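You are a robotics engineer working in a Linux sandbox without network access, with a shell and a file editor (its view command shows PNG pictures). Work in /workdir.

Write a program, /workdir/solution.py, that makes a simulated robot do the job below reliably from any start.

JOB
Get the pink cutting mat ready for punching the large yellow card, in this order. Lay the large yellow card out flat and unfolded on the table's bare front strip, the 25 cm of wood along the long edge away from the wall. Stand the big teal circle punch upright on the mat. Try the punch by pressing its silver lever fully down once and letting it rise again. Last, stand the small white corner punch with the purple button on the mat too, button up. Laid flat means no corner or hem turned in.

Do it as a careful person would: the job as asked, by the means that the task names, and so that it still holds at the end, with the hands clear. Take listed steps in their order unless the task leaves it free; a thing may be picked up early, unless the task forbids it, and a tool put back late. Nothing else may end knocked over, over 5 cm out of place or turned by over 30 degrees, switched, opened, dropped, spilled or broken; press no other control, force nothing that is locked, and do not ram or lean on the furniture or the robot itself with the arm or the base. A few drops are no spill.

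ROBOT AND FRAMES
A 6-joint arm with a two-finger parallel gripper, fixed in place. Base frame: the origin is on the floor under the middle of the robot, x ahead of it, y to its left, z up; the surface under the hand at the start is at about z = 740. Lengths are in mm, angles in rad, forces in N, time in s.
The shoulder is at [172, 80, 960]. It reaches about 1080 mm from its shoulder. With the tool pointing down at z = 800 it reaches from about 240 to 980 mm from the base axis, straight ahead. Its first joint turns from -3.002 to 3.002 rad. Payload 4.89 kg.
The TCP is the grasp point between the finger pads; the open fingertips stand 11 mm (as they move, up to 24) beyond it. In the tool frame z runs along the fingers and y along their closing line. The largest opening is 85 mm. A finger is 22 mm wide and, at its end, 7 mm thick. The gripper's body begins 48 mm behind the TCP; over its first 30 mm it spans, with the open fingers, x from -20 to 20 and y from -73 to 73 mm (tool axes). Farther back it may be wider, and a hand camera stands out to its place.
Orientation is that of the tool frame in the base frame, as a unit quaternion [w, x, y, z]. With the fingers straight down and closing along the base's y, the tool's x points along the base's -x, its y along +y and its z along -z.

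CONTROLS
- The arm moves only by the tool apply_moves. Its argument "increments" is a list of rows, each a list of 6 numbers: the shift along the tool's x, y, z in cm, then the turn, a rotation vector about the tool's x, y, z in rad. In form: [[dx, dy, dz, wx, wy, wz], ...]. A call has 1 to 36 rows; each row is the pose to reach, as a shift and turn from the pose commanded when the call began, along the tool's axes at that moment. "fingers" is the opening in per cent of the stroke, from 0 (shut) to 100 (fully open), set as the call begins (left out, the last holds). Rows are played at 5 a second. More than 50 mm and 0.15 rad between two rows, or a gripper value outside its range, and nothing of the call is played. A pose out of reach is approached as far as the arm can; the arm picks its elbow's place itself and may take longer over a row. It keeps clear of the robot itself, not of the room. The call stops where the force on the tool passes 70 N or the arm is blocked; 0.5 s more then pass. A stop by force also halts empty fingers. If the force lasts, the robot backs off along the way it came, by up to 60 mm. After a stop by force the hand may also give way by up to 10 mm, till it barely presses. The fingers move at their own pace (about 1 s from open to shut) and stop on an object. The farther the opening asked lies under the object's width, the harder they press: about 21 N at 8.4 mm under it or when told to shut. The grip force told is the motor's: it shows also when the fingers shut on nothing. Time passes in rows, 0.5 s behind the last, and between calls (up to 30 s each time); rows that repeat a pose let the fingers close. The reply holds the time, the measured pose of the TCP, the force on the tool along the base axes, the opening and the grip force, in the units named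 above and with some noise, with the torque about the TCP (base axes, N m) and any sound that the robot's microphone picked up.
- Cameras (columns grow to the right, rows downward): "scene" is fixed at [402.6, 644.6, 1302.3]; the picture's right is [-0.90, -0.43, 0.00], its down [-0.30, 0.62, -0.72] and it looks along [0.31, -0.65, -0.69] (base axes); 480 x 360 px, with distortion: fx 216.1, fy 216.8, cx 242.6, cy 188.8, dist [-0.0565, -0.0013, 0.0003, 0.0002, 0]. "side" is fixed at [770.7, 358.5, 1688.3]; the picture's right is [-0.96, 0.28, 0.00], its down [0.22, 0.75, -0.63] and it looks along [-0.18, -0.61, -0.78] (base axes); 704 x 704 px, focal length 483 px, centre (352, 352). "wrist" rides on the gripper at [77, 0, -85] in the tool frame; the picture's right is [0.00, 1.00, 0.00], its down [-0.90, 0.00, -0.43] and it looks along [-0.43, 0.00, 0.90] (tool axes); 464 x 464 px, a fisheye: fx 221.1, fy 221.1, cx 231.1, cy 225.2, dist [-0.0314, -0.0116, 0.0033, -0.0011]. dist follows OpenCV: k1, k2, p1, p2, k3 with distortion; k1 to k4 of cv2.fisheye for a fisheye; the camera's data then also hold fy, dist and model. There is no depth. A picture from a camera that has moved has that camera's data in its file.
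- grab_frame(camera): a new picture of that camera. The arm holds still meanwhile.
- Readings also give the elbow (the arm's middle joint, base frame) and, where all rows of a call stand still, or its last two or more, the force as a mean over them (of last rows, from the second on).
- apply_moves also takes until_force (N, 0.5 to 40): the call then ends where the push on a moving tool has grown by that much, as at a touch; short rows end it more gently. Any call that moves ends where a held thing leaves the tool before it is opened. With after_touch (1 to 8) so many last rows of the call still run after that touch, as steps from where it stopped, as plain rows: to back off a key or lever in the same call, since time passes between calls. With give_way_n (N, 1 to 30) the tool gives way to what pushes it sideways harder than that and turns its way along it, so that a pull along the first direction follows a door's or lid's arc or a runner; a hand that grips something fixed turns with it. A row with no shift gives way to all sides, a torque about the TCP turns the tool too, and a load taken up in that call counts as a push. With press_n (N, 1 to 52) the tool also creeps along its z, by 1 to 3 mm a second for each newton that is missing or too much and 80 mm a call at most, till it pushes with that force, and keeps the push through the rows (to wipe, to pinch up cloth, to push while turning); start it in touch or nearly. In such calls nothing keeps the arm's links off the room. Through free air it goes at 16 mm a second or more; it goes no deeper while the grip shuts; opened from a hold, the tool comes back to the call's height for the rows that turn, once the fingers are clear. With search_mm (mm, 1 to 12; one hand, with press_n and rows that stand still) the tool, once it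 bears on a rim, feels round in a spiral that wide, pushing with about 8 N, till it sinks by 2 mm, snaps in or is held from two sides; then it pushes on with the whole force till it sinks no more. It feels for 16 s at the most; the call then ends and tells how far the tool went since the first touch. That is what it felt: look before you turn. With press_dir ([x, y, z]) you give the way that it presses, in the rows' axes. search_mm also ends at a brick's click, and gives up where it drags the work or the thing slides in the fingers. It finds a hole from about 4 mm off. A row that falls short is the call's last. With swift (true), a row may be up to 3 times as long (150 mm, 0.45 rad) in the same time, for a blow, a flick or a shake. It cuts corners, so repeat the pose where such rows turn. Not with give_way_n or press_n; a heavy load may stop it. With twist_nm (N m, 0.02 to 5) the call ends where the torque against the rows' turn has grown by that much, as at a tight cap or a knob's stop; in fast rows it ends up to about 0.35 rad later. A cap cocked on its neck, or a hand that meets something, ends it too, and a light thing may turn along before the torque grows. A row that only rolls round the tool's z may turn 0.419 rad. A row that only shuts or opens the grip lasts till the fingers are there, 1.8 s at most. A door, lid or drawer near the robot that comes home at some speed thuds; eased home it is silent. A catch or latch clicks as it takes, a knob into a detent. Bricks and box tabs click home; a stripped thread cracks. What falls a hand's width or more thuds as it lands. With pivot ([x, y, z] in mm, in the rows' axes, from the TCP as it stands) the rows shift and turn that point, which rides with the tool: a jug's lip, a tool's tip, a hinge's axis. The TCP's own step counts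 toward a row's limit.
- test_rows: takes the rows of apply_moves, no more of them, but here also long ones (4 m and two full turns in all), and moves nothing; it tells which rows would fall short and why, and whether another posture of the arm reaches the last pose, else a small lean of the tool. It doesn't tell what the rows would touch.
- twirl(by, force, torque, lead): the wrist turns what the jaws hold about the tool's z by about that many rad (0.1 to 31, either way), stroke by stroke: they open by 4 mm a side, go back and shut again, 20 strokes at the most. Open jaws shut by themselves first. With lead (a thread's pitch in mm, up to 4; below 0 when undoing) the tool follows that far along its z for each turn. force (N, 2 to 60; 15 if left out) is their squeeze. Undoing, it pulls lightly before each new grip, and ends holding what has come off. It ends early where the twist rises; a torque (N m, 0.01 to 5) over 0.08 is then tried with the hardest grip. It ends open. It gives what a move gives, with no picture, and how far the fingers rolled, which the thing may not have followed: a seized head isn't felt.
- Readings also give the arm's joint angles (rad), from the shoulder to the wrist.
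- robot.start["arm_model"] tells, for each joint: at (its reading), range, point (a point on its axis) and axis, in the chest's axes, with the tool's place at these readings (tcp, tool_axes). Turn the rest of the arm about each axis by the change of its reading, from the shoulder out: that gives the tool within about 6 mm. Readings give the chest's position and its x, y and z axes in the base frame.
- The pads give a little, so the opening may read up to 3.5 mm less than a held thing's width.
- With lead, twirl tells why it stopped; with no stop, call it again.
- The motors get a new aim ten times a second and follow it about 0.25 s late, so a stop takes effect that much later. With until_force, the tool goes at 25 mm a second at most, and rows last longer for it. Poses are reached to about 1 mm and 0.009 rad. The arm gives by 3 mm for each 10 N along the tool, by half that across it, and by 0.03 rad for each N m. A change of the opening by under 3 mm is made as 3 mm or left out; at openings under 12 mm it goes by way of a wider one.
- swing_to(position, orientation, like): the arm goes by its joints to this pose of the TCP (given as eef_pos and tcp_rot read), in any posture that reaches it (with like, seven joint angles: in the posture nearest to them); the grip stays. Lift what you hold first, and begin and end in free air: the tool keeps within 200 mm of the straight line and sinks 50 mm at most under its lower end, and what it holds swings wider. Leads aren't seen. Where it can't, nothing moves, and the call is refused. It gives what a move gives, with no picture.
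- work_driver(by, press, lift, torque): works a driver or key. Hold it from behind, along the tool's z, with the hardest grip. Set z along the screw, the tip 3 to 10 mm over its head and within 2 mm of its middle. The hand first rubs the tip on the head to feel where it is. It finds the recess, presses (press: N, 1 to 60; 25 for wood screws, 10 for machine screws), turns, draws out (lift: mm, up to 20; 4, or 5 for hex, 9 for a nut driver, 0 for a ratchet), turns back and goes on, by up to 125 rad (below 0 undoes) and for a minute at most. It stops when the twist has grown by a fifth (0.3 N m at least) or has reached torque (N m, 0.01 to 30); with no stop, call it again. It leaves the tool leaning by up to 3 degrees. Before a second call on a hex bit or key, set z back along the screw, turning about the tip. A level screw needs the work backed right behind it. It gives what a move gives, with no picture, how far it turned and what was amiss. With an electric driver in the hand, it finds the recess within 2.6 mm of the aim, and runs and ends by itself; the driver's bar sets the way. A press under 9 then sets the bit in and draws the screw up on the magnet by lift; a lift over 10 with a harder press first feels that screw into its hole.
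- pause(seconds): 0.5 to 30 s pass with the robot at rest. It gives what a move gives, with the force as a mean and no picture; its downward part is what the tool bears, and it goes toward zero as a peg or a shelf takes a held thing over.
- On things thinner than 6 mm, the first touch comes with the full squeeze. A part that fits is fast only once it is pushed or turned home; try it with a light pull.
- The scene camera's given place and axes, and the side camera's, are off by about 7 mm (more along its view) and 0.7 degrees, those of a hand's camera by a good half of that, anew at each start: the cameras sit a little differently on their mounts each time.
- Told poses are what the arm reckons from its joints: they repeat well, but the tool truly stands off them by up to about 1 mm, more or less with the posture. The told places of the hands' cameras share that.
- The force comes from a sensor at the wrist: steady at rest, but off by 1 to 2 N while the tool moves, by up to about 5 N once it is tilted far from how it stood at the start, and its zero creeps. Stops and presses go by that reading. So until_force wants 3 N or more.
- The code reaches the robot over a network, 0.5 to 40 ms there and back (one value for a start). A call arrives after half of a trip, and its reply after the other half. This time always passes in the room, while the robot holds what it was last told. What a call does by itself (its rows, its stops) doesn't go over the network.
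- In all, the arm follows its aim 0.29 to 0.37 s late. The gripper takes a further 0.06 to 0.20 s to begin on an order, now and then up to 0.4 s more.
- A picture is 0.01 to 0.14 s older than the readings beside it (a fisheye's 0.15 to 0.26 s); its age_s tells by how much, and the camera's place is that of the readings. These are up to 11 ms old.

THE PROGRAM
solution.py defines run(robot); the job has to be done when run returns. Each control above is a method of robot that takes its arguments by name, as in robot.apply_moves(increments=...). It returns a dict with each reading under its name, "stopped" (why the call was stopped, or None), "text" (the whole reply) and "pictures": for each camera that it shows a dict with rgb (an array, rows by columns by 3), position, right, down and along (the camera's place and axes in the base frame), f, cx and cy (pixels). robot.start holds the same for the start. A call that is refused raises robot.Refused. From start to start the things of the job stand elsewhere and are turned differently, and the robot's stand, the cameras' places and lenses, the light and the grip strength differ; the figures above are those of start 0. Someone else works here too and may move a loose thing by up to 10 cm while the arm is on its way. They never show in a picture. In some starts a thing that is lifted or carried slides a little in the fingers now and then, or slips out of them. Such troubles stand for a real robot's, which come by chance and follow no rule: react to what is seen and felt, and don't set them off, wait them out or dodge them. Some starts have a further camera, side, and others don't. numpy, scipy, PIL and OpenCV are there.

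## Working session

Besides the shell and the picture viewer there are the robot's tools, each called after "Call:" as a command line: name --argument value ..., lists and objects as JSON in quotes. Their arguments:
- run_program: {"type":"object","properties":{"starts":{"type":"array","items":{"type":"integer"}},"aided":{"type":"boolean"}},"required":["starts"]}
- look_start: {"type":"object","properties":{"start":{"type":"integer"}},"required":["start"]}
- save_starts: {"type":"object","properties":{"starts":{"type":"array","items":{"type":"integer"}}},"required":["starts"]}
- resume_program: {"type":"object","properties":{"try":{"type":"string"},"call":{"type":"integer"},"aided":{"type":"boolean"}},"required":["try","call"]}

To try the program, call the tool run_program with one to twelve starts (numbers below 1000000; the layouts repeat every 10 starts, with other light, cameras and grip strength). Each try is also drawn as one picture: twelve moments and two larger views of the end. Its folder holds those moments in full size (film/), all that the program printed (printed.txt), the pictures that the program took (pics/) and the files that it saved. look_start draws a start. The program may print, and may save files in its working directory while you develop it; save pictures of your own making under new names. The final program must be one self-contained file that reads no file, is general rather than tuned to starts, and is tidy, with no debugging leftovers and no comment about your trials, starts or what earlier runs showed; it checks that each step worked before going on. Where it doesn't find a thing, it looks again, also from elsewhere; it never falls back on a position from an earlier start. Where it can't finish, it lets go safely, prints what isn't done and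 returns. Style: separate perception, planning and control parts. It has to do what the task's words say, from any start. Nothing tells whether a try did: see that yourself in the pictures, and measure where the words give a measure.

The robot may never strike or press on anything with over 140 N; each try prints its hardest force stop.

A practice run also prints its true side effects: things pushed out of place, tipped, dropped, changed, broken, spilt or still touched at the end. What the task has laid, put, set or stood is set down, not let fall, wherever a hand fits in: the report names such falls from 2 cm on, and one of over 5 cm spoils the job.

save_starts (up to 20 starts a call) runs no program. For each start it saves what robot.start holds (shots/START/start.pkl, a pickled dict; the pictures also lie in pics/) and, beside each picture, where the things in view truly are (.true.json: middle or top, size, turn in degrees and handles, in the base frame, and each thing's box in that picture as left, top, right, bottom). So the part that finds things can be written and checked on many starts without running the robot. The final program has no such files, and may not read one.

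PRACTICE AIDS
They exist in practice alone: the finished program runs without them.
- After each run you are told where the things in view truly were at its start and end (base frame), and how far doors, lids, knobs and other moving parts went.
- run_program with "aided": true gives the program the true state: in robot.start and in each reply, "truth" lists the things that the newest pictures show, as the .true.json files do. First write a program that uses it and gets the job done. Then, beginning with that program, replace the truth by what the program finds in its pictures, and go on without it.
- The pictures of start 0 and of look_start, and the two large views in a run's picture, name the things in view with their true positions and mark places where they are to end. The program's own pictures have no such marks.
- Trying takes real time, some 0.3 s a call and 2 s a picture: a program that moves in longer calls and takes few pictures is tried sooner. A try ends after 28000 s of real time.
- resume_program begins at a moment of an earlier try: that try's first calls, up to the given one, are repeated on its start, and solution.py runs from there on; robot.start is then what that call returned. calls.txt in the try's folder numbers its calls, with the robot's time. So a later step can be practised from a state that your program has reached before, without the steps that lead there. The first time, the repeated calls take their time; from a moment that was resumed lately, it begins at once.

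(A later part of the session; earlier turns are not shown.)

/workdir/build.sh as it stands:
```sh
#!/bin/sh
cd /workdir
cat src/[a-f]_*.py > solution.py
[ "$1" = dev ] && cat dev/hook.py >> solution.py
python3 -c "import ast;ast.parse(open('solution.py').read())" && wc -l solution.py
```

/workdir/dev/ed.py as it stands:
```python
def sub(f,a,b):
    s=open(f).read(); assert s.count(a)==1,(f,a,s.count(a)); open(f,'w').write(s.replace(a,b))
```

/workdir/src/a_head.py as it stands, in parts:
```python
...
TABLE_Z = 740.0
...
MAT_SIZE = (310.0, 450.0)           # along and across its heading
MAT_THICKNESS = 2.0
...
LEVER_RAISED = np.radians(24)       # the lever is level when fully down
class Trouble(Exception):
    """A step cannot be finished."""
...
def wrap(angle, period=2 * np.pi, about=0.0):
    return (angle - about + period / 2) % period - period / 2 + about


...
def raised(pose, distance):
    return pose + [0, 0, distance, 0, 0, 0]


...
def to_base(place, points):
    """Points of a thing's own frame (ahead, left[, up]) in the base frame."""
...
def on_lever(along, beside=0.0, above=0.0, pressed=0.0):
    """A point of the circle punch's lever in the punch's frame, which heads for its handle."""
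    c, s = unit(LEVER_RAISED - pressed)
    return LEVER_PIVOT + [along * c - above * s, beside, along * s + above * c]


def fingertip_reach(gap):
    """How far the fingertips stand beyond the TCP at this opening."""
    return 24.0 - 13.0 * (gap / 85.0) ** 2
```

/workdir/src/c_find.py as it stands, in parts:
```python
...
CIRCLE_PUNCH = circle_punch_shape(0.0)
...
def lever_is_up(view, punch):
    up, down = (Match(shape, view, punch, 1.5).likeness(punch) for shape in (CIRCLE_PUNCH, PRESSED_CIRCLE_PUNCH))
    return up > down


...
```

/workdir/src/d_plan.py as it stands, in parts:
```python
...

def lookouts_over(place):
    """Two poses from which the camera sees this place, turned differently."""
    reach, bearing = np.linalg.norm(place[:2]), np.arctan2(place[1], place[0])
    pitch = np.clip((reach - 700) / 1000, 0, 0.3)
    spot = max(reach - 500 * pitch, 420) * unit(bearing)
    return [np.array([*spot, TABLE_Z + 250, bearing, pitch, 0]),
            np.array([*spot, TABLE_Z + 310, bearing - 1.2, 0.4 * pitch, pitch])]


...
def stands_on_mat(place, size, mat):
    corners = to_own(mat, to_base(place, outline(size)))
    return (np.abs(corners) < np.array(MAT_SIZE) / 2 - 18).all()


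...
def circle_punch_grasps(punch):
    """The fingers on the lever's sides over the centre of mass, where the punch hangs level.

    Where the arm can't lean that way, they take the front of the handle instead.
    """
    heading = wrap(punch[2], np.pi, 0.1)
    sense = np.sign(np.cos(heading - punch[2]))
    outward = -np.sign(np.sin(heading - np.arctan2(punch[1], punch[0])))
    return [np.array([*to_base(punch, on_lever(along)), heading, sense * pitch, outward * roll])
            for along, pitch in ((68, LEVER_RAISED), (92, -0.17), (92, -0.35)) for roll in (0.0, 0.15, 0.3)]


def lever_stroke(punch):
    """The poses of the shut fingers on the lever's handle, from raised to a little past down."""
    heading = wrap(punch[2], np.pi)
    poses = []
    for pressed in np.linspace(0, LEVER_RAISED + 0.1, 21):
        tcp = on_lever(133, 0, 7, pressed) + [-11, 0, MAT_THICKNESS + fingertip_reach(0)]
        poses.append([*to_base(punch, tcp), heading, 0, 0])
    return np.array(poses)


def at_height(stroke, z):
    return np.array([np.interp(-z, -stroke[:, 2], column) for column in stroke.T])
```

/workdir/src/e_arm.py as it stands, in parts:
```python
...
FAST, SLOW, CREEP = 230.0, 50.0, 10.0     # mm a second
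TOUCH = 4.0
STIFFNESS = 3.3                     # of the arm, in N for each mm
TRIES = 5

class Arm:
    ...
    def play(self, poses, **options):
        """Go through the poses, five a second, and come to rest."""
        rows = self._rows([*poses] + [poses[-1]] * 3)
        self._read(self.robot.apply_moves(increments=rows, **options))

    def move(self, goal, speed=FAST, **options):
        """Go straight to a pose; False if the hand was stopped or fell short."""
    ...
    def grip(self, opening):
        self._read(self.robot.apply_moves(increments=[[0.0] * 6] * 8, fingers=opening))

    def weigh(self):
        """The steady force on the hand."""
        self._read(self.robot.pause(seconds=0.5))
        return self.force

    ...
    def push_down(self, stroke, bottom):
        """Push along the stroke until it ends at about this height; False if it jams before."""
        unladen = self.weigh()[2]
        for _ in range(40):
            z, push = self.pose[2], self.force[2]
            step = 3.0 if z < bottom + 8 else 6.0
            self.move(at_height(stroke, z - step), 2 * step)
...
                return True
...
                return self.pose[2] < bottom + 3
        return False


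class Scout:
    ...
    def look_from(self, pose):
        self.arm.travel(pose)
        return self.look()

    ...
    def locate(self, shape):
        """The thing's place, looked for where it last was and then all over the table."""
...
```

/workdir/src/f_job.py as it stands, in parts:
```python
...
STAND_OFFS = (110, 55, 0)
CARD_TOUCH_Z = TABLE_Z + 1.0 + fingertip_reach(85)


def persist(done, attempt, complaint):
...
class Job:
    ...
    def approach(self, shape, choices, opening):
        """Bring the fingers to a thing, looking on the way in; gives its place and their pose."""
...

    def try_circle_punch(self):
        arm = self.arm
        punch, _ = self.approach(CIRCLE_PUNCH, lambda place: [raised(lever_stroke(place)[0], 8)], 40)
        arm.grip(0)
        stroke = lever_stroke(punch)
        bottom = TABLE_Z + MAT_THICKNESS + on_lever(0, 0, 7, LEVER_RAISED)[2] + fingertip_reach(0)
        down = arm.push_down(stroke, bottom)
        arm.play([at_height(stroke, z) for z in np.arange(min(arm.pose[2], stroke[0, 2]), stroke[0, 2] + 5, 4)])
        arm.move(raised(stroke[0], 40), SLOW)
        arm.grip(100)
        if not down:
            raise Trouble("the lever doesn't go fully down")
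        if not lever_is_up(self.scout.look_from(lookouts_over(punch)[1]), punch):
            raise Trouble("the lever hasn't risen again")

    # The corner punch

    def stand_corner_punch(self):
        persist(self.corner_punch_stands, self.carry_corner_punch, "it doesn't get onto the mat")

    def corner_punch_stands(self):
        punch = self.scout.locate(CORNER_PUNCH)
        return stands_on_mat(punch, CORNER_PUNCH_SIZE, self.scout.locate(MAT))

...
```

```bash
cd /workdir && python3 - <<'E'
import sys; sys.path.insert(0,'dev')
from ed import sub
f='src/d_plan.py'
sub(f,'''    """The fingers on the lever's sides over the centre of mass, where the punch hangs level.

    Where the arm can't lean that way, they take the front of the handle instead.
    """''','''    """Grasps on the lever's sides, the best first.

    The punch hangs level from fingers that are square to the lever over its centre of mass.
    Where the arm doesn't reach that, they lean more, or take the front of the handle.
    """''')
sub(f,'''    return [np.array([*to_base(punch, on_lever(along)), heading, sense * pitch, outward * roll])
            for along, pitch in ((68, LEVER_RAISED), (92, -0.17), (92, -0.35)) for roll in (0.0, 0.15, 0.3)]
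''','''    ranked = sorted((drawback + roll, along, sense * pitch, outward * roll)
                    for along, pitch, drawback in LEVER_GRASPS for roll in (0.0, 0.15, 0.3, 0.45))
    return [np.array([*to_base(punch, on_lever(along)), heading, *lean]) for _, along, *lean in ranked]
''')
sub(f,'''

def lookouts_over(place):''','''LEVER_GRASPS = ((68, LEVER_RAISED, 0.0), (68, 0.63, 0.2),     # along the lever, pitch, drawback
                (92, -0.17, 0.32), (92, -0.35, 0.36), (92, -0.55, 0.46))


def lookouts_over(place):''')
sub(f,'''np.array(MAT_SIZE) / 2 - 18).all()''','''np.array(MAT_SIZE) / 2 - 12).all()''')
sub(f,'''def lever_stroke(punch):
    """The poses of the shut fingers on the lever's handle, from raised to a little past down."""
    heading = wrap(punch[2], np.pi)
''','''def lever_stroke(punch, facing=0.0):
    """The poses of the shut fingers on the lever's handle, from raised to a little past down."""
    heading = wrap(punch[2], np.pi, facing)
''')
f='src/e_arm.py'
sub(f,'TRIES = 5','TRIES = 8')
sub(f,'''        """Push along the stroke until it ends at about this height; False if it jams before."""
        unladen = self.weigh()[2]
        for _ in range(40):
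            z, push = self.pose[2], self.force[2]
            step = 3.0 if z < bottom + 8 else 6.0
            self.move(at_height(stroke, z - step), 2 * step)
            if z - self.pose[2] < 0.3 * step and self.force[2] > push + 3 and self.pose[2] < bottom + 3:
                return True
            if self.stopped or self.force[2] - unladen > 56:
                return self.pose[2] < bottom + 3
        return False
''','''        """Push along a stroke that should end at this height; whether the hand met a stop."""
        unladen = self.weigh()[2]
        for _ in range(40):
            z, push = self.pose[2], self.force[2]
            step = 2.5 if z < bottom + 9 else 6.0
            self.move(at_height(stroke, z - step), step ** 2 / 2)
            stalled = z < bottom + 4 and z - self.pose[2] < 0.3 * step and self.force[2] > push + 3
            if stalled or self.stopped or self.force[2] - unladen > MOST_PUSH:
                return True
            if self.pose[2] < bottom - 8:
                break
        return False
''')
sub(f,'''TOUCH = 4.0
''','''TOUCH, MOST_PUSH = 4.0, 56.0
''')
f='src/f_job.py'
s=open(f).read()
a=s.index('    def try_circle_punch'); b=s.index('    # The corner punch')
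s=s[:a]+'''    def try_circle_punch(self):
        if not any(self.press_lever() for _ in range(3)):
            raise Trouble("the fingers miss the lever")
        punch = self.scout.locate(CIRCLE_PUNCH)
        if not lever_is_up(self.scout.look_from(lookouts_over(punch)[1]), punch):
            raise Trouble("the lever hasn't risen again")

    def press_lever(self):
        """Press the lever down to its stop and let it rise; False if the fingers missed it."""
        arm = self.arm
        punch, pose = self.approach(CIRCLE_PUNCH, lambda place: [raised(lever_stroke(place)[0], 8)], 40)
        arm.grip(0)
        stroke = lever_stroke(punch, pose[3])
        met_stop = arm.push_down(stroke, LEVER_DOWN_Z)
        lowest = arm.pose[2]
        arm.play([at_height(stroke, z) for z in np.arange(min(lowest, stroke[0, 2]), stroke[0, 2] + 5, 4)])
        arm.move(raised(stroke[0], 40), SLOW)
        arm.grip(100)
        if met_stop and lowest > LEVER_DOWN_Z + 4:
            raise Trouble("the lever jams before it is fully down")
        return met_stop

'''+s[b:]
open(f,'w').write(s)
sub(f,'''CARD_TOUCH_Z = TABLE_Z + 1.0 + fingertip_reach(85)
''','''CARD_TOUCH_Z = TABLE_Z + 1.0 + fingertip_reach(85)
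LEVER_DOWN_Z = TABLE_Z + MAT_THICKNESS + on_lever(0, 0, 7, LEVER_RAISED)[2] + fingertip_reach(0)
''')
E
./build.sh dev; grep -h "push " runs/022_start*/trace.txt | sed 's/.*\(.\{130\}\)$/\1/'
```

```text
1073 solution.py
.7, 20.1), (865.7, 22.4), (860.8, 23.6), (856.1, 24.6), (854.0, 25.1), (851.6, 26.6), (850.0, 29.3), (848.8, 33.6), (848.7, 39.4)]
.7, 11.9), (873.1, 12.3), (867.2, 13.2), (861.8, 14.3), (856.5, 14.7), (854.0, 15.8), (851.5, 16.7), (850.1, 20.6), (850.1, 25.6)]
.5, 10.1), (873.2, 11.1), (868.1, 12.4), (862.7, 13.1), (857.0, 13.9), (851.9, 15.5), (849.6, 16.6), (848.4, 20.8), (848.3, 26.5)]
.6, 17.1), (872.2, 18.8), (865.9, 20.8), (861.6, 21.4), (856.3, 23.1), (853.8, 23.7), (851.0, 25.0), (849.4, 27.2), (848.5, 31.6)]
.2, 20.0), (865.3, 21.9), (860.5, 23.5), (855.9, 25.4), (853.0, 26.3), (851.0, 26.9), (849.9, 28.8), (848.7, 33.9), (848.7, 40.6)]
.0, 13.9), (873.4, 14.8), (868.0, 16.1), (863.1, 17.4), (856.9, 18.9), (854.2, 19.2), (851.4, 20.4), (849.1, 21.8), (848.7, 26.5)]
```

```bash
cd /workdir && python3 - <<'E'
import sys; sys.path.insert(0,'dev')
from ed import sub
f='src/e_arm.py'
sub(f,'''        unladen = self.weigh()[2]
''','''        unladen, stalls = self.weigh()[2], 0
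''')
sub(f,'''            stalled = z < bottom + 4 and z - self.pose[2] < 0.3 * step and self.force[2] > push + 3
            if stalled or self.stopped''','''            stalls += z < bottom + 4 and z - self.pose[2] < 0.4 * step and self.force[2] > push + 2
            if stalls == 2 or self.stopped''')
E
./build.sh dev
```

```text
1073 solution.py
```

Call:
run_program --starts '[210,221,232,243,254,265,276,287,298,309]'

```text
start 210: the program ran to its end; ended at 309 s after 166 calls; force stops 0; side effects: none; picture: runs/024_start210/film.png
truly, at the start (base frame, mm): perforated card middle [693.0, -304.0, 744.0], its own corners [[622.0, -201.0, 742.0], [614.0, -401.0, 742.0], [764.0, -407.0, 742.0], [772.0, -207.0, 742.0]], 100% lying open; table front strip top [360.0, -300.0, 740.0], turned -90.0 degrees; circle punch middle [997.0, -130.0, 781.0], turned -90.0 degrees; pink cutting mat top [700.0, -300.0, 742.0], turned -90.0 degrees; circle punch lever middle [1021.0, -130.0, 850.0], turned to -0.0 degrees (shut 0.0, open 24.0); corner rounder middle [300.0, -467.0, 755.0], turned 15.0 degrees; perforated card middle [595.0, 135.0, 742.0], its own corners [[517.0, 232.0, 740.0], [524.0, 32.0, 740.0], [673.0, 38.0, 740.0], [667.0, 237.0, 740.0]], 100% lying open; message slip middle [545.0, 315.0, 740.0], its own corners [[507.0, 352.0, 740.0], [529.0, 265.0, 742.0], [583.0, 278.0, 740.0], [561.0, 365.0, 740.0]], 100% lying open; postcard middle [755.0, 120.0, 740.0], its own corners [[717.0, 201.0, 740.0], [694.0, 55.0, 742.0], [793.0, 39.0, 740.0], [816.0, 185.0, 740.0]], 100% lying open; message slip middle [640.0, 310.0, 740.0], its own corners [[623.0, 360.0, 742.0], [603.0, 272.0, 740.0], [657.0, 260.0, 740.0], [677.0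, 348.0, 740.0]], 100% lying open
truly, at the end (base frame, mm): perforated card middle [354.0, -261.0, 742.0], its own corners [[279.0, -161.0, 740.0], [279.0, -361.0, 740.0], [429.0, -360.0, 740.0], [429.0, -161.0, 740.0]], 100% lying open; table front strip top [360.0, -300.0, 740.0], turned -90.0 degrees; circle punch middle [702.0, -260.0, 783.0], turned -89.0 degrees; pink cutting mat top [699.0, -300.0, 742.0], turned -90.0 degrees; circle punch lever middle [726.0, -260.0, 852.0], turned to -0.0 degrees (shut 0.0, open 24.0); corner rounder middle [659.0, -430.0, 757.0], turned 14.0 degrees; corner rounder button middle [654.0, -410.0, 781.0], slid to -0.0 (shut 0.0, open 8.0); punch drawer middle [644.0, -261.0, 750.0], slid to 0.0 (shut 0.0, open 92.0); cutting mat middle [699.0, -300.0, 741.0], turned -90.0 degrees; steel ruler middle [700.0, -128.0, 742.0], turned 179.0 degrees; paper strip middle [600.0, -564.0, 740.0], its own corners [[502.0, -528.0, 740.0], [695.0, -610.0, 740.0], [699.0, -601.0, 740.0], [505.0, -519.0, 740.0]], 100% lying open; glue stick cap middle [705.0, -665.0, 816.0], turned -90.0 degrees; glue stick middle [705.0, -665.0, 778.0], turned -90.0 degrees; embosser upper die middle [985.0, -280.0, 767.0], slid to -0.0 (shut 0.0, open 4.0); paper folding stick middle [585.0, -675.0, 743.0], turned -4.0 degrees; embosser lever middle [1029.0, -280.0, 835.0], turned to -0.0 degrees (shut 0.0, open 28.0)
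truly, parts that move: circle punch lever turns from 0 (shut) to 24 (open) degrees: -0 at the start, -0 to 24 on the way, -0 at the end; embosser lever turns from 0 (shut) to 28 (open) degrees: -0 at the start, -0 to -0 on the way, -0 at the end; punch drawer slides from 0 (shut) to 92 (open) mm: 0 at the start, 0 to 0 on the way, 0 at the end; embosser upper die slides from 0 (shut) to 4 (open) mm: -0 at the start, -0 to -0 on the way, -0 at the end; stars drawer slides from 0 (shut) to 100 (open) mm: 0 at the start, 0 to 0 on the way, 0 at the end; tags drawer slides from 0 (shut) to 100 (open) mm: 0 at the start, 0 to 0 on the way, 0 at the end; corner rounder button slides from 0 (shut) to 8 (open) mm: -0 at the start, -0 to -0 on the way, -0 at the end; circle punch ram slides from 0 (shut) to 4 (open) mm: -0 at the start, -0 to -0 on the way, -0 at the end
Could not see that everything is still in its place: the card is nowhere to be seen.
Not done: see that everything is still in its place.

start 221: the program ran to its end; ended at 312 s after 162 calls; force stops 0; side effects: none; picture: runs/024_start221/film.png
truly, at the start (base frame, mm): perforated card middle [693.0, -254.0, 744.0], its own corners [[622.0, -151.0, 742.0], [614.0, -350.0, 742.0], [764.0, -356.0, 742.0], [772.0, -157.0, 742.0]], 100% lying open; table front strip top [360.0, -250.0, 740.0], turned -90.0 degrees; circle punch middle [1014.0, -89.0, 781.0], turned -110.0 degrees; pink cutting mat top [700.0, -250.0, 742.0], turned -90.0 degrees; circle punch lever middle [1035.0, -97.0, 850.0], turned to -0.0 degrees (shut 0.0, open 24.0); corner rounder middle [345.0, -605.0, 755.0], turned 164.0 degrees; steel ruler middle [701.0, -79.0, 742.0], turned 179.0 degrees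; perforated card middle [595.0, 185.0, 742.0], its own corners [[517.0, 282.0, 740.0], [524.0, 83.0, 740.0], [673.0, 88.0, 740.0], [666.0, 287.0, 740.0]], 100% lying open
truly, at the end (base frame, mm): perforated card middle [355.0, -252.0, 742.0], its own corners [[279.0, -152.0, 740.0], [280.0, -352.0, 740.0], [430.0, -352.0, 740.0], [429.0, -152.0, 740.0]], 100% lying open; table front strip top [360.0, -250.0, 740.0], turned -90.0 degrees; circle punch middle [698.0, -213.0, 783.0], turned -90.0 degrees; pink cutting mat top [699.0, -252.0, 742.0], turned -90.0 degrees; circle punch lever middle [721.0, -213.0, 852.0], turned to -0.0 degrees (shut 0.0, open 24.0); corner rounder middle [680.0, -379.0, 757.0], turned 163.0 degrees; circle punch ram middle [666.0, -213.0, 779.0], slid to -0.0 (shut 0.0, open 4.0); punch drawer middle [640.0, -213.0, 750.0], slid to 0.0 (shut 0.0, open 92.0); cutting mat middle [699.0, -252.0, 741.0], turned -90.0 degrees; corner rounder button middle [674.0, -398.0, 781.0], slid to -0.0 (shut 0.0, open 8.0); steel ruler middle [700.0, -81.0, 742.0], turned 179.0 degrees; paper strip middle [600.0, -514.0, 740.0], its own corners [[502.0, -478.0, 740.0], [695.0, -560.0, 740.0], [699.0, -551.0, 740.0], [506.0, -469.0, 740.0]], 100% lying open; embosser upper die middle [985.0, -230.0, 767.0], slid to -0.0 (shut 0.0, open 4.0); embosser lever middle [1029.0, -230.0, 835.0], turned to -0.0 degrees (shut 0.0, open 28.0); glue stick cap middle [705.0, -615.0, 816.0], turned -90.0 degrees; seal embosser middle [1026.0, -230.0, 774.0], turned -90.0 degrees
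truly, parts that move: circle punch lever turns from 0 (shut) to 24 (open) degrees: -0 at the start, -0 to 24 on the way, -0 at the end; embosser lever turns from 0 (shut) to 28 (open) degrees: -0 at the start, -0 to -0 on the way, -0 at the end; embosser upper die slides from 0 (shut) to 4 (open) mm: -0 at the start, -0 to -0 on the way, -0 at the end; circle punch ram slides from 0 (shut) to 4 (open) mm: -0 at the start, -0 to 4 on the way, -0 at the end; punch drawer slides from 0 (shut) to 92 (open) mm: 0 at the start, 0 to 0 on the way, 0 at the end; stars drawer slides from 0 (shut) to 100 (open) mm: 0 at the start, 0 to 0 on the way, 0 at the end; corner rounder button slides from 0 (shut) to 8 (open) mm: -0 at the start, -0 to -0 on the way, -0 at the end; tags drawer slides from 0 (shut) to 100 (open) mm: 0 at the start, 0 to 0 on the way, 0 at the end

start 232: the program ran to its end; ended at 295 s after 165 calls; force stops 0; side effects: none; picture: runs/024_start232/film.png
truly, at the start (base frame, mm): perforated card middle [743.0, -304.0, 744.0], its own corners [[672.0, -201.0, 742.0], [664.0, -400.0, 742.0], [814.0, -406.0, 742.0], [822.0, -207.0, 742.0]], 100% lying open; table front strip top [410.0, -300.0, 740.0], turned -90.0 degrees; circle punch middle [1047.0, -130.0, 781.0], turned -90.0 degrees; pink cutting mat top [750.0, -300.0, 742.0], turned -90.0 degrees; circle punch lever middle [1071.0, -130.0, 850.0], turned to -0.0 degrees (shut 0.0, open 24.0); corner rounder middle [505.0, -441.0, 755.0], turned -16.0 degrees; corner rounder button middle [511.0, -422.0, 779.0], slid to -0.0 (shut 0.0, open 8.0)
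truly, at the end (base frame, mm): perforated card middle [401.0, -222.0, 742.0], its own corners [[325.0, -123.0, 740.0], [328.0, -323.0, 740.0], [478.0, -321.0, 740.0], [475.0, -121.0, 740.0]], 100% lying open; table front strip top [410.0, -300.0, 740.0], turned -90.0 degrees; circle punch middle [752.0, -261.0, 783.0], turned -90.0 degrees; pink cutting mat top [750.0, -300.0, 742.0], turned -90.0 degrees; circle punch lever middle [775.0, -261.0, 852.0], turned to -0.0 degrees (shut 0.0, open 24.0); corner rounder middle [748.0, -431.0, 757.0], turned -15.0 degrees; circle punch ram middle [719.0, -261.0, 779.0], slid to -0.0 (shut 0.0, open 4.0); punch drawer middle [693.0, -261.0, 750.0], slid to 0.0 (shut 0.0, open 92.0); corner rounder button middle [754.0, -412.0, 781.0], slid to -0.0 (shut 0.0, open 8.0); cutting mat middle [750.0, -300.0, 741.0], turned -90.0 degrees; steel ruler middle [751.0, -129.0, 742.0], turned 179.0 degrees; paper strip middle [650.0, -564.0, 740.0], its own corners [[552.0, -528.0, 740.0], [745.0, -610.0, 740.0], [749.0, -601.0, 740.0], [556.0, -519.0, 740.0]], 100% lying open; embosser upper die middle [1035.0, -280.0, 767.0], slid to -0.0 (shut 0.0, open 4.0); embosser lever middle [1079.0, -280.0, 835.0], turned to -0.0 degrees (shut 0.0, open 28.0); glue stick cap middle [755.0, -665.0, 816.0], turned -90.0 degrees; paper scrap middle [945.0, -15.0, 741.0], its own corners [[910.0, -1.0, 740.0], [973.0, -41.0, 742.0], [980.0, -29.0, 742.0], [917.0, 11.0, 740.0]], 100% lying open
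truly, parts that move: circle punch lever turns from 0 (shut) to 24 (open) degrees: -0 at the start, -0 to 24 on the way, -0 at the end; corner rounder button slides from 0 (shut) to 8 (open) mm: -0 at the start, -0 to -0 on the way, -0 at the end; circle punch ram slides from 0 (shut) to 4 (open) mm: -0 at the start, -0 to 4 on the way, -0 at the end; punch drawer slides from 0 (shut) to 92 (open) mm: 0 at the start, 0 to 0 on the way, 0 at the end; embosser lever turns from 0 (shut) to 28 (open) degrees: -0 at the start, -0 to -0 on the way, -0 at the end; embosser upper die slides from 0 (shut) to 4 (open) mm: -0 at the start, -0 to -0 on the way, -0 at the end; stars drawer slides from 0 (shut) to 100 (open) mm: 0 at the start, 0 to 0 on the way, 0 at the end; tags drawer slides from 0 (shut) to 100 (open) mm: 0 at the start, 0 to 0 on the way, 0 at the end

start 243: the program ran to its end; ended at 397 s after 231 calls; force stops 0; side effects: none; picture: runs/024_start243/film.png
truly, at the start (base frame, mm): perforated card middle [643.0, -254.0, 744.0], its own corners [[572.0, -151.0, 742.0], [564.0, -350.0, 742.0], [714.0, -356.0, 742.0], [722.0, -157.0, 742.0]], 100% lying open; table front strip top [310.0, -250.0, 740.0], turned -90.0 degrees; circle punch middle [965.0, -65.0, 781.0], turned 2.0 degrees; pink cutting mat top [650.0, -250.0, 742.0], turned -90.0 degrees; circle punch lever middle [964.0, -41.0, 850.0], turned to -0.0 degrees (shut 0.0, open 24.0); corner rounder middle [363.0, -334.0, 755.0], turned 98.0 degrees; corner rounder button middle [343.0, -337.0, 779.0], slid to -0.0 (shut 0.0, open 8.0); paper strip middle [550.0, -514.0, 740.0], its own corners [[452.0, -478.0, 740.0], [645.0, -560.0, 740.0], [649.0, -551.0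, 740.0], [456.0, -469.0, 740.0]], 100% lying open; paper folding stick middle [535.0, -625.0, 743.0], turned -4.0 degrees; glue stick cap middle [655.0, -615.0, 816.0], turned -90.0 degrees
truly, at the end (base frame, mm): perforated card middle [303.0, -249.0, 742.0], its own corners [[228.0, -149.0, 740.0], [228.0, -349.0, 740.0], [378.0, -349.0, 740.0], [378.0, -149.0, 740.0]], 100% lying open; table front strip top [310.0, -250.0, 740.0], turned -90.0 degrees; circle punch middle [696.0, -63.0, 783.0], turned 2.0 degrees; pink cutting mat top [650.0, -250.0, 742.0], turned -90.0 degrees; circle punch lever middle [695.0, -39.0, 851.0], turned to -0.0 degrees (shut 0.0, open 24.0); corner rounder middle [306.0, -599.0, 755.0], turned 97.0 degrees; circle punch ram middle [697.0, -95.0, 779.0], slid to -0.0 (shut 0.0, open 4.0); punch drawer middle [698.0, -122.0, 749.0], slid to 0.0 (shut 0.0, open 92.0); steel ruler middle [651.0, -79.0, 742.0], turned 179.0 degrees; cutting mat middle [650.0, -250.0, 741.0], turned -90.0 degrees; paper scrap middle [845.0, 35.0, 741.0], its own corners [[810.0, 49.0, 740.0], [873.0, 9.0, 742.0], [880.0, 21.0, 742.0], [817.0, 61.0, 740.0]], 100% lying open; embosser upper die middle [935.0, -230.0, 767.0], slid to -0.0 (shut 0.0, open 4.0); embosser lever middle [979.0, -230.0, 835.0], turned to -0.0 degrees (shut 0.0, open 28.0); postcard middle [705.0, 170.0, 740.0], its own corners [[667.0, 251.0, 740.0], [644.0, 105.0, 742.0], [743.0, 89.0, 740.0], [766.0, 235.0, 740.0]], 100% lying open; seal embosser middle [976.0, -230.0, 774.0], turned -90.0 degrees; stars drawer middle [972.0, 111.0, 850.0], slid to 0.0 (shut 0.0, open 100.0)
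truly, parts that move: circle punch lever turns from 0 (shut) to 24 (open) degrees: -0 at the start, -0 to -0 on the way, -0 at the end; corner rounder button slides from 0 (shut) to 8 (open) mm: -0 at the start, -0 to -0 on the way, -0 at the end; embosser lever turns from 0 (shut) to 28 (open) degrees: -0 at the start, -0 to -0 on the way, -0 at the end; embosser upper die slides from 0 (shut) to 4 (open) mm: -0 at the start, -0 to -0 on the way, -0 at the end; circle punch ram slides from 0 (shut) to 4 (open) mm: -0 at the start, -0 to -0 on the way, -0 at the end; punch drawer slides from 0 (shut) to 92 (open) mm: 0 at the start, 0 to 0 on the way, 0 at the end; stars drawer slides from 0 (shut) to 100 (open) mm: 0 at the start, 0 to 0 on the way, 0 at the end; stapler arm turns from 0 (shut) to 10 (open) degrees: -0 at the start, -0 to -0 on the way, -0 at the end
Could not stand the circle punch on the mat: the fingers don't get to the circle punch.
Not done: stand the circle punch on the mat; try the circle punch's lever; stand the corner punch on the mat; see that everything is still in its place.

start 254: the program ran to its end; ended at 312 s after 163 calls; force stops 0; side effects: none; picture: runs/024_start254/film.png
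truly, at the start (base frame, mm): perforated card middle [743.0, -254.0, 744.0], its own corners [[672.0, -151.0, 742.0], [664.0, -350.0, 742.0], [814.0, -356.0, 742.0], [822.0, -157.0, 742.0]], 100% lying open; table front strip top [410.0, -250.0, 740.0], turned -90.0 degrees; circle punch middle [1047.0, -80.0, 781.0], turned -90.0 degrees; pink cutting mat top [750.0, -250.0, 742.0], turned -90.0 degrees; circle punch lever middle [1071.0, -80.0, 850.0], turned to -0.0 degrees (shut 0.0, open 24.0); corner rounder middle [346.0, -607.0, 755.0], turned -32.0 degrees; steel ruler middle [751.0, -79.0, 742.0], turned 179.0 degrees
truly, at the end (base frame, mm): perforated card middle [404.0, -249.0, 742.0], its own corners [[328.0, -149.0, 740.0], [330.0, -349.0, 740.0], [480.0, -348.0, 740.0], [478.0, -148.0, 740.0]], 100% lying open; table front strip top [410.0, -250.0, 740.0], turned -90.0 degrees; circle punch middle [752.0, -210.0, 783.0], turned -90.0 degrees; pink cutting mat top [749.0, -250.0, 742.0], turned -90.0 degrees; circle punch lever middle [775.0, -210.0, 852.0], turned to -0.0 degrees (shut 0.0, open 24.0); corner rounder middle [727.0, -380.0, 757.0], turned -31.0 degrees; circle punch ram middle [719.0, -210.0, 779.0], slid to -0.0 (shut 0.0, open 4.0); punch drawer middle [693.0, -210.0, 750.0], slid to 0.0 (shut 0.0, open 92.0); corner rounder button middle [737.0, -363.0, 781.0], slid to -0.0 (shut 0.0, open 8.0); cutting mat middle [749.0, -250.0, 741.0], turned -90.0 degrees; steel ruler middle [749.0, -78.0, 742.0], turned 179.0 degrees; paper strip middle [650.0, -514.0, 740.0], its own corners [[552.0, -478.0, 740.0], [745.0, -560.0, 740.0], [749.0, -551.0, 740.0], [556.0, -469.0, 740.0]], 100% lying open; embosser upper die middle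 [1035.0, -230.0, 767.0], slid to -0.0 (shut 0.0, open 4.0); embosser lever middle [1079.0, -230.0, 835.0], turned to -0.0 degrees (shut 0.0, open 28.0); glue stick cap middle [755.0, -615.0, 816.0], turned -90.0 degrees; seal embosser middle [1076.0, -230.0, 774.0], turned -90.0 degrees
truly, parts that move: circle punch lever turns from 0 (shut) to 24 (open) degrees: -0 at the start, -0 to 24 on the way, -0 at the end; embosser lever turns from 0 (shut) to 28 (open) degrees: -0 at the start, -0 to -0 on the way, -0 at the end; circle punch ram slides from 0 (shut) to 4 (open) mm: -0 at the start, -0 to 4 on the way, -0 at the end; embosser upper die slides from 0 (shut) to 4 (open) mm: -0 at the start, -0 to -0 on the way, -0 at the end; punch drawer slides from 0 (shut) to 92 (open) mm: 0 at the start, 0 to 0 on the way, 0 at the end; corner rounder button slides from 0 (shut) to 8 (open) mm: -0 at the start, -0 to -0 on the way, -0 at the end; stars drawer slides from 0 (shut) to 100 (open) mm: 0 at the start, 0 to 0 on the way, 0 at the end; tags drawer slides from 0 (shut) to 100 (open) mm: 0 at the start, 0 to 0 on the way, 0 at the end

start 265: the program ran to its end; ended at 394 s after 207 calls; force stops 0; side effects: none; picture: runs/024_start265/film.png
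truly, at the start (base frame, mm): perforated card middle [643.0, -204.0, 744.0], its own corners [[572.0, -101.0, 742.0], [564.0, -300.0, 742.0], [714.0, -306.0, 742.0], [722.0, -107.0, 742.0]], 100% lying open; table front strip top [310.0, -200.0, 740.0], turned -90.0 degrees; circle punch middle [945.0, -28.0, 781.0], turned -180.0 degrees; pink cutting mat top [650.0, -200.0, 742.0], turned -90.0 degrees; circle punch lever middle [945.0, -52.0, 850.0], turned to -0.0 degrees (shut 0.0, open 24.0); corner rounder middle [341.0, -358.0, 755.0], turned -76.0 degrees; steel ruler middle [651.0, -29.0, 742.0], turned 179.0 degrees; perforated card middle [545.0, 235.0, 742.0], its own corners [[467.0, 332.0, 740.0], [474.0, 133.0, 740.0], [623.0, 138.0, 740.0], [616.0, 337.0, 740.0]], 100% lying open; postcard middle [705.0, 220.0, 740.0], its own corners [[667.0, 301.0, 740.0], [644.0, 155.0, 742.0], [743.0, 139.0, 740.0], [766.0, 285.0, 740.0]], 100% lying open
truly, at the end (base frame, mm): perforated card middle [305.0, -199.0, 742.0], its own corners [[230.0, -98.0, 740.0], [229.0, -298.0, 740.0], [379.0, -299.0, 740.0], [380.0, -99.0, 740.0]], 100% lying open; table front strip top [310.0, -200.0, 740.0], turned -90.0 degrees; circle punch middle [650.0, -158.0, 783.0], turned 90.0 degrees; pink cutting mat top [650.0, -199.0, 742.0], turned -90.0 degrees; circle punch lever middle [626.0, -158.0, 852.0], turned to -0.0 degrees (shut 0.0, open 24.0); corner rounder middle [628.0, -329.0, 757.0], turned -77.0 degrees; circle punch ram middle [682.0, -158.0, 779.0], slid to -0.0 (shut 0.0, open 4.0); corner rounder button middle [647.0, -324.0, 781.0], slid to -0.0 (shut 0.0, open 8.0); cutting mat middle [650.0, -199.0, 741.0], turned -90.0 degrees; punch drawer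 middle [708.0, -158.0, 750.0], slid to 0.0 (shut 0.0, open 92.0); steel ruler middle [651.0, -28.0, 742.0], turned 179.0 degrees; embosser upper die middle [935.0, -180.0, 767.0], slid to -0.0 (shut 0.0, open 4.0); embosser lever middle [979.0, -180.0, 835.0], turned to -0.0 degrees (shut 0.0, open 28.0); paper strip middle [550.0, -464.0, 740.0], its own corners [[452.0, -428.0, 740.0], [645.0, -510.0, 740.0], [649.0, -501.0, 740.0], [456.0, -419.0, 740.0]], 100% lying open; seal embosser middle [976.0, -180.0, 774.0], turned -90.0 degrees; glue stick cap middle [655.0, -565.0, 816.0], turned -90.0 degrees
truly, parts that move: circle punch lever turns from 0 (shut) to 24 (open) degrees: -0 at the start, -0 to 24 on the way, -0 at the end; corner rounder button slides from 0 (shut) to 8 (open) mm: -0 at the start, -0 to -0 on the way, -0 at the end; embosser lever turns from 0 (shut) to 28 (open) degrees: -0 at the start, -0 to -0 on the way, -0 at the end; embosser upper die slides from 0 (shut) to 4 (open) mm: -0 at the start, -0 to -0 on the way, -0 at the end; circle punch ram slides from 0 (shut) to 4 (open) mm: -0 at the start, -0 to 4 on the way, -0 at the end; stapler arm turns from 0 (shut) to 10 (open) degrees: -0 at the start, -0 to -0 on the way, -0 at the end; punch drawer slides from 0 (shut) to 92 (open) mm: 0 at the start, 0 to 0 on the way, 0 at the end; stars drawer slides from 0 (shut) to 100 (open) mm: 0 at the start, 0 to 0 on the way, 0 at the end

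start 276: the program ran to its end; ended at 337 s after 174 calls; force stops 0; side effects: none; picture: runs/024_start276/film.png
truly, at the start (base frame, mm): perforated card middle [743.0, -304.0, 744.0], its own corners [[672.0, -201.0, 742.0], [664.0, -400.0, 742.0], [814.0, -406.0, 742.0], [822.0, -207.0, 742.0]], 100% lying open; table front strip top [410.0, -300.0, 740.0], turned -90.0 degrees; circle punch middle [1047.0, -130.0, 781.0], turned -90.0 degrees; pink cutting mat top [750.0, -300.0, 742.0], turned -90.0 degrees; circle punch lever middle [1071.0, -130.0, 850.0], turned to -0.0 degrees (shut 0.0, open 24.0); corner rounder middle [460.0, -504.0, 755.0], turned -155.0 degrees; corner rounder button middle [469.0, -522.0, 779.0], slid to -0.0 (shut 0.0, open 8.0)
truly, at the end (base frame, mm): perforated card middle [404.0, -99.0, 742.0], its own corners [[330.0, 2.0, 740.0], [329.0, -198.0, 740.0], [479.0, -199.0, 740.0], [480.0, 1.0, 740.0]], 100% lying open; table front strip top [410.0, -300.0, 740.0], turned -90.0 degrees; circle punch middle [753.0, -219.0, 783.0], turned -90.0 degrees; pink cutting mat top [750.0, -299.0, 742.0], turned -90.0 degrees; circle punch lever middle [776.0, -219.0, 852.0], turned to -0.0 degrees (shut 0.0, open 24.0); corner rounder middle [730.0, -419.0, 757.0], turned -173.0 degrees; circle punch ram middle [721.0, -219.0, 779.0], slid to -0.0 (shut 0.0, open 4.0); punch drawer middle [695.0, -219.0, 750.0], slid to 0.0 (shut 0.0, open 92.0); corner rounder button middle [732.0, -439.0, 781.0], slid to -0.0 (shut 0.0, open 8.0); cutting mat middle [750.0, -299.0, 741.0], turned -90.0 degrees; steel ruler middle [750.0, -128.0, 742.0], turned 179.0 degrees; paper strip middle [650.0, -564.0,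 740.0], its own corners [[552.0, -528.0, 740.0], [745.0, -610.0, 740.0], [749.0, -601.0, 740.0], [556.0, -519.0, 740.0]], 100% lying open; glue stick cap middle [755.0, -665.0, 816.0], turned -90.0 degrees; paper folding stick middle [635.0, -675.0, 743.0], turned -4.0 degrees; glue stick middle [755.0, -665.0, 778.0], turned -90.0 degrees
truly, parts that move: circle punch lever turns from 0 (shut) to 24 (open) degrees: -0 at the start, -0 to 24 on the way, -0 at the end; corner rounder button slides from 0 (shut) to 8 (open) mm: -0 at the start, -0 to -0 on the way, -0 at the end; circle punch ram slides from 0 (shut) to 4 (open) mm: -0 at the start, -0 to 4 on the way, -0 at the end; punch drawer slides from 0 (shut) to 92 (open) mm: 0 at the start, 0 to 0 on the way, 0 at the end; embosser lever turns from 0 (shut) to 28 (open) degrees: -0 at the start, -0 to -0 on the way, -0 at the end; embosser upper die slides from 0 (shut) to 4 (open) mm: -0 at the start, -0 to -0 on the way, -0 at the end; stars drawer slides from 0 (shut) to 100 (open) mm: 0 at the start, 0 to 0 on the way, 0 at the end; tags drawer slides from 0 (shut) to 100 (open) mm: 0 at the start, 0 to 0 on the way, 0 at the end
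Could not see that everything is still in its place: the card is nowhere to be seen.
Not done: see that everything is still in its place.

start 287: the program ran to its end; ended at 449 s after 247 calls; force stops 0; side effects: none; picture: runs/024_start287/film.png
truly, at the start (base frame, mm): perforated card middle [743.0, -254.0, 744.0], its own corners [[672.0, -151.0, 742.0], [664.0, -350.0, 742.0], [814.0, -356.0, 742.0], [822.0, -157.0, 742.0]], 100% lying open; table front strip top [410.0, -250.0, 740.0], turned -90.0 degrees; circle punch middle [1052.0, -71.0, 781.0], turned -90.0 degrees; pink cutting mat top [750.0, -250.0, 742.0], turned -90.0 degrees; circle punch lever middle [1076.0, -71.0, 850.0], turned to -0.0 degrees (shut 0.0, open 24.0); corner rounder middle [375.0, -537.0, 755.0], turned -161.0 degrees; perforated card middle [645.0, 185.0, 742.0], its own corners [[567.0, 282.0, 740.0], [574.0, 83.0, 740.0], [723.0, 88.0, 740.0], [716.0, 287.0, 740.0]], 100% lying open; steel ruler middle [751.0, -79.0, 742.0], turned 179.0 degrees; postcard middle [805.0, 170.0, 740.0], its own corners [[767.0, 251.0, 740.0], [744.0, 105.0, 742.0], [843.0, 89.0, 740.0], [866.0, 235.0, 740.0]], 100% lying open
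truly, at the end (base frame, mm): perforated card middle [400.0, -252.0, 742.0], its own corners [[325.0, -152.0, 740.0], [326.0, -352.0, 740.0], [476.0, -351.0, 740.0], [475.0, -152.0, 740.0]], 100% lying open; table front strip top [410.0, -250.0, 740.0], turned -90.0 degrees; circle punch middle [750.0, -217.0, 783.0], turned -90.0 degrees; pink cutting mat top [749.0, -249.0, 742.0], turned -90.0 degrees; circle punch lever middle [773.0, -218.0, 852.0], turned to -0.0 degrees (shut 0.0, open 24.0); corner rounder middle [709.0, -377.0, 757.0], turned -159.0 degrees; circle punch ram middle [718.0, -217.0, 779.0], slid to -0.0 (shut 0.0, open 4.0); punch drawer middle [691.0, -217.0, 750.0], slid to 0.5 (shut 0.0, open 92.0); cutting mat middle [749.0, -249.0, 741.0], turned -90.0 degrees; corner rounder button middle [716.0, -396.0, 781.0], slid to -0.0 (shut 0.0, open 8.0); steel ruler middle [750.0, -77.0, 742.0], turned 179.0 degrees; paper strip middle [650.0, -514.0, 740.0], its own corners [[552.0, -478.0, 740.0], [745.0, -560.0, 740.0], [749.0, -551.0, 740.0], [556.0, -469.0, 740.0]], 100% lying open; embosser upper die middle [1035.0, -230.0, 767.0], slid to -0.0 (shut 0.0, open 4.0); embosser lever middle [1079.0, -230.0, 835.0], turned to -0.0 degrees (shut 0.0, open 28.0); glue stick cap middle [755.0, -615.0, 816.0], turned -90.0 degrees; seal embosser middle [1076.0, -230.0, 774.0], turned -90.0 degrees
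truly, parts that move: circle punch lever turns from 0 (shut) to 24 (open) degrees: -0 at the start, -0 to 24 on the way, -0 at the end; embosser lever turns from 0 (shut) to 28 (open) degrees: -0 at the start, -0 to -0 on the way, -0 at the end; embosser upper die slides from 0 (shut) to 4 (open) mm: -0 at the start, -0 to -0 on the way, -0 at the end; circle punch ram slides from 0 (shut) to 4 (open) mm: -0 at the start, -0 to 4 on the way, -0 at the end; punch drawer slides from 0 (shut) to 92 (open) mm: 0 at the start, 0 to 0.5 on the way, 0.5 at the end; corner rounder button slides from 0 (shut) to 8 (open) mm: -0 at the start, -0 to 0.5 on the way, -0 at the end; stars drawer slides from 0 (shut) to 100 (open) mm: 0 at the start, 0 to 0 on the way, 0 at the end; tags drawer slides from 0 (shut) to 100 (open) mm: 0 at the start, 0 to 0 on the way, 0 at the end

start 298: the program ran to its end; ended at 314 s after 171 calls; force stops 0; side effects: none; picture: runs/024_start298/film.png
truly, at the start (base frame, mm): perforated card middle [693.0, -204.0, 744.0], its own corners [[622.0, -101.0, 742.0], [614.0, -301.0, 742.0], [764.0, -307.0, 742.0], [772.0, -107.0, 742.0]], 100% lying open; table front strip top [360.0, -200.0, 740.0], turned -90.0 degrees; circle punch middle [1023.0, -64.0, 781.0], turned 77.0 degrees; pink cutting mat top [700.0, -200.0, 742.0], turned -90.0 degrees; circle punch lever middle [1001.0, -59.0, 850.0], turned to -0.0 degrees (shut 0.0, open 24.0); corner rounder middle [389.0, -324.0, 755.0], turned 97.0 degrees; perforated card middle [595.0, 235.0, 742.0], its own corners [[517.0, 332.0, 740.0], [524.0, 132.0, 740.0], [673.0, 138.0, 740.0], [667.0, 337.0, 740.0]], 100% lying open; postcard middle [755.0, 220.0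, 740.0], its own corners [[717.0, 301.0, 740.0], [694.0, 155.0, 742.0], [793.0, 139.0, 740.0], [816.0, 285.0, 740.0]], 100% lying open; message slip middle [545.0, 415.0, 740.0], its own corners [[508.0, 452.0, 740.0], [529.0, 365.0, 742.0], [583.0, 378.0, 740.0], [561.0, 465.0, 740.0]], 100% lying open; message slip middle [640.0, 410.0, 740.0], its own corners [[623.0, 460.0, 742.0], [603.0, 372.0, 740.0], [657.0, 360.0, 740.0], [677.0, 448.0, 740.0]], 100% lying open; paper square middle [745.0, 385.0, 740.0], its own corners [[692.0, 405.0, 740.0], [725.0, 332.0, 742.0], [798.0, 365.0, 740.0], [765.0, 438.0, 740.0]], 100% lying open; steel ruler middle [701.0, -29.0, 742.0], turned 179.0 degrees
truly, at the end (base frame, mm): perforated card middle [356.0, 2.0, 742.0], its own corners [[284.0, 104.0, 740.0], [278.0, -96.0, 740.0], [428.0, -100.0, 740.0], [434.0, 99.0, 740.0]], 100% lying open; table front strip top [360.0, -200.0, 740.0], turned -90.0 degrees; circle punch middle [698.0, -160.0, 783.0], turned 90.0 degrees; pink cutting mat top [701.0, -200.0, 742.0], turned -90.0 degrees; circle punch lever middle [674.0, -161.0, 852.0], turned to -0.0 degrees (shut 0.0, open 24.0); corner rounder middle [685.0, -318.0, 757.0], turned 97.0 degrees; circle punch ram middle [730.0, -160.0, 779.0], slid to -0.0 (shut 0.0, open 4.0); corner rounder button middle [665.0, -321.0, 781.0], slid to -0.0 (shut 0.0, open 8.0); cutting mat middle [701.0, -200.0, 741.0], turned -90.0 degrees; punch drawer middle [756.0, -160.0, 750.0], slid to 0.0 (shut 0.0, open 92.0); steel ruler middle [701.0, -28.0, 742.0], turned 179.0 degrees; embosser upper die middle [985.0, -180.0, 767.0], slid to -0.0 (shut 0.0, open 4.0); embosser lever middle [1029.0, -180.0, 835.0], turned to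 -0.0 degrees (shut 0.0, open 28.0); paper strip middle [600.0, -464.0, 740.0], its own corners [[502.0, -428.0, 740.0], [695.0, -510.0, 740.0], [699.0, -501.0, 740.0], [505.0, -419.0, 740.0]], 100% lying open; seal embosser middle [1026.0, -180.0, 774.0], turned -90.0 degrees; glue stick cap middle [705.0, -565.0, 816.0], turned -90.0 degrees
truly, parts that move: circle punch lever turns from 0 (shut) to 24 (open) degrees: -0 at the start, -0 to 24 on the way, -0 at the end; corner rounder button slides from 0 (shut) to 8 (open) mm: -0 at the start, -0 to 4.2 on the way, -0 at the end; embosser lever turns from 0 (shut) to 28 (open) degrees: -0 at the start, -0 to -0 on the way, -0 at the end; embosser upper die slides from 0 (shut) to 4 (open) mm: -0 at the start, -0 to -0 on the way, -0 at the end; circle punch ram slides from 0 (shut) to 4 (open) mm: -0 at the start, -0 to 4 on the way, -0 at the end; stapler arm turns from 0 (shut) to 10 (open) degrees: -0 at the start, -0 to -0 on the way, -0 at the end; stars drawer slides from 0 (shut) to 100 (open) mm: 0 at the start, 0 to 0 on the way, 0 at the end; punch drawer slides from 0 (shut) to 92 (open) mm: 0 at the start, 0 to 0 on the way, 0 at the end

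start 309: the program ran to its end; ended at 355 s after 193 calls; force stops 0; side effects: none; picture: runs/024_start309/film.png
truly, at the start (base frame, mm): perforated card middle [643.0, -304.0, 744.0], its own corners [[572.0, -201.0, 742.0], [564.0, -401.0, 742.0], [714.0, -407.0, 742.0], [722.0, -207.0, 742.0]], 100% lying open; table front strip top [310.0, -300.0, 740.0], turned -90.0 degrees; circle punch middle [951.0, -137.0, 781.0], turned -61.0 degrees; pink cutting mat top [650.0, -300.0, 742.0], turned -90.0 degrees; circle punch lever middle [972.0, -126.0, 850.0], turned to -0.0 degrees (shut 0.0, open 24.0); corner rounder middle [334.0, -814.0, 755.0], turned -155.0 degrees; perforated card middle [545.0, 135.0, 742.0], its own corners [[467.0, 232.0, 740.0], [474.0, 32.0, 740.0], [623.0, 38.0, 740.0], [617.0, 237.0, 740.0]], 100% lying open; postcard middle [705.0, 120.0, 740.0], its own corners [[667.0, 201.0, 740.0], [644.0, 55.0, 742.0], [743.0, 39.0, 740.0], [766.0, 185.0, 740.0]], 100% lying open; message slip middle [590.0, 310.0, 740.0], its own corners [[573.0, 360.0, 742.0], [553.0, 272.0, 740.0], [607.0, 260.0, 740.0], [627.0, 348.0, 740.0]], 100% lying open; paper square middle [695.0, 285.0, 740.0], its own corners [[642.0, 305.0, 740.0], [675.0, 232.0, 742.0], [748.0, 265.0, 740.0], [715.0, 338.0, 740.0]], 100% lying open; message slip middle [495.0, 315.0, 740.0], its own corners [[457.0, 352.0, 740.0], [479.0, 265.0, 742.0], [533.0, 278.0, 740.0], [511.0, 365.0, 740.0]], 100% lying open; finished thank-you card middle [985.0, 110.0, 884.0], its own corners [[959.0, 171.0, 884.0], [938.0, 63.0, 886.0], [1011.0, 49.0, 884.0], [1032.0, 157.0, 884.0]], 100% lying open; bookmark middle [540.0, 420.0, 740.0], its own corners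 [[473.0, 389.0, 741.0], [612.0, 406.0, 740.0], [607.0, 451.0, 740.0], [468.0, 434.0, 741.0]], 100% lying open; hearts drawer middle [972.0, 158.0, 850.0], slid to 0.0 (shut 0.0, open 100.0); steel ruler middle [651.0, -129.0, 742.0], turned 179.0 degrees; desk lamp middle [866.0, 355.0, 968.0], turned -76.0 degrees
truly, at the end (base frame, mm): perforated card middle [304.0, -300.0, 742.0], its own corners [[228.0, -200.0, 740.0], [229.0, -400.0, 740.0], [379.0, -399.0, 740.0], [378.0, -200.0, 740.0]], 100% lying open; table front strip top [310.0, -300.0, 740.0], turned -90.0 degrees; circle punch middle [651.0, -261.0, 783.0], turned -90.0 degrees; pink cutting mat top [649.0, -300.0, 742.0], turned -90.0 degrees; circle punch lever middle [674.0, -261.0, 852.0], turned to -0.0 degrees (shut 0.0, open 24.0); corner rounder middle [562.0, -431.0, 757.0], turned -157.0 degrees; punch drawer middle [593.0, -262.0, 750.0], slid to 0.0 (shut 0.0, open 92.0); cutting mat middle [649.0, -300.0, 741.0], turned -90.0 degrees; corner rounder button middle [570.0, -450.0, 781.0], slid to -0.0 (shut 0.0, open 8.0); steel ruler middle [650.0, -129.0, 742.0], turned 179.0 degrees; embosser upper die middle [935.0, -280.0, 767.0], slid to -0.0 (shut 0.0, open 4.0); embosser lever middle [979.0, -280.0, 835.0], turned to -0.0 degrees (shut 0.0, open 28.0); paper strip middle [550.0, -564.0, 740.0], its own corners [[452.0, -528.0, 740.0], [645.0, -610.0, 740.0], [649.0, -601.0, 740.0], [455.0, -519.0, 740.0]], 100% lying open; seal embosser middle [976.0, -280.0, 774.0], turned -90.0 degrees; glue stick cap middle [655.0, -665.0, 816.0], turned -90.0 degrees; glue stick middle [655.0, -665.0, 778.0], turned -90.0 degrees
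truly, parts that move: circle punch lever turns from 0 (shut) to 24 (open) degrees: -0 at the start, -0 to 24 on the way, -0 at the end; hearts drawer slides from 0 (shut) to 100 (open) mm: 0 at the start, 0 to 0 on the way, 0 at the end; embosser lever turns from 0 (shut) to 28 (open) degrees: -0 at the start, -0 to -0 on the way, -0 at the end; punch drawer slides from 0 (shut) to 92 (open) mm: 0 at the start, 0 to 0 on the way, 0 at the end; embosser upper die slides from 0 (shut) to 4 (open) mm: -0 at the start, -0 to -0 on the way, -0 at the end; stars drawer slides from 0 (shut) to 100 (open) mm: 0 at the start, 0 to 0 on the way, 0 at the end; tags drawer slides from 0 (shut) to 100 (open) mm: 0 at the start, 0 to 0 on the way, 0 at the end; corner rounder button slides from 0 (shut) to 8 (open) mm: -0 at the start, -0 to -0 on the way, -0 at the end
```

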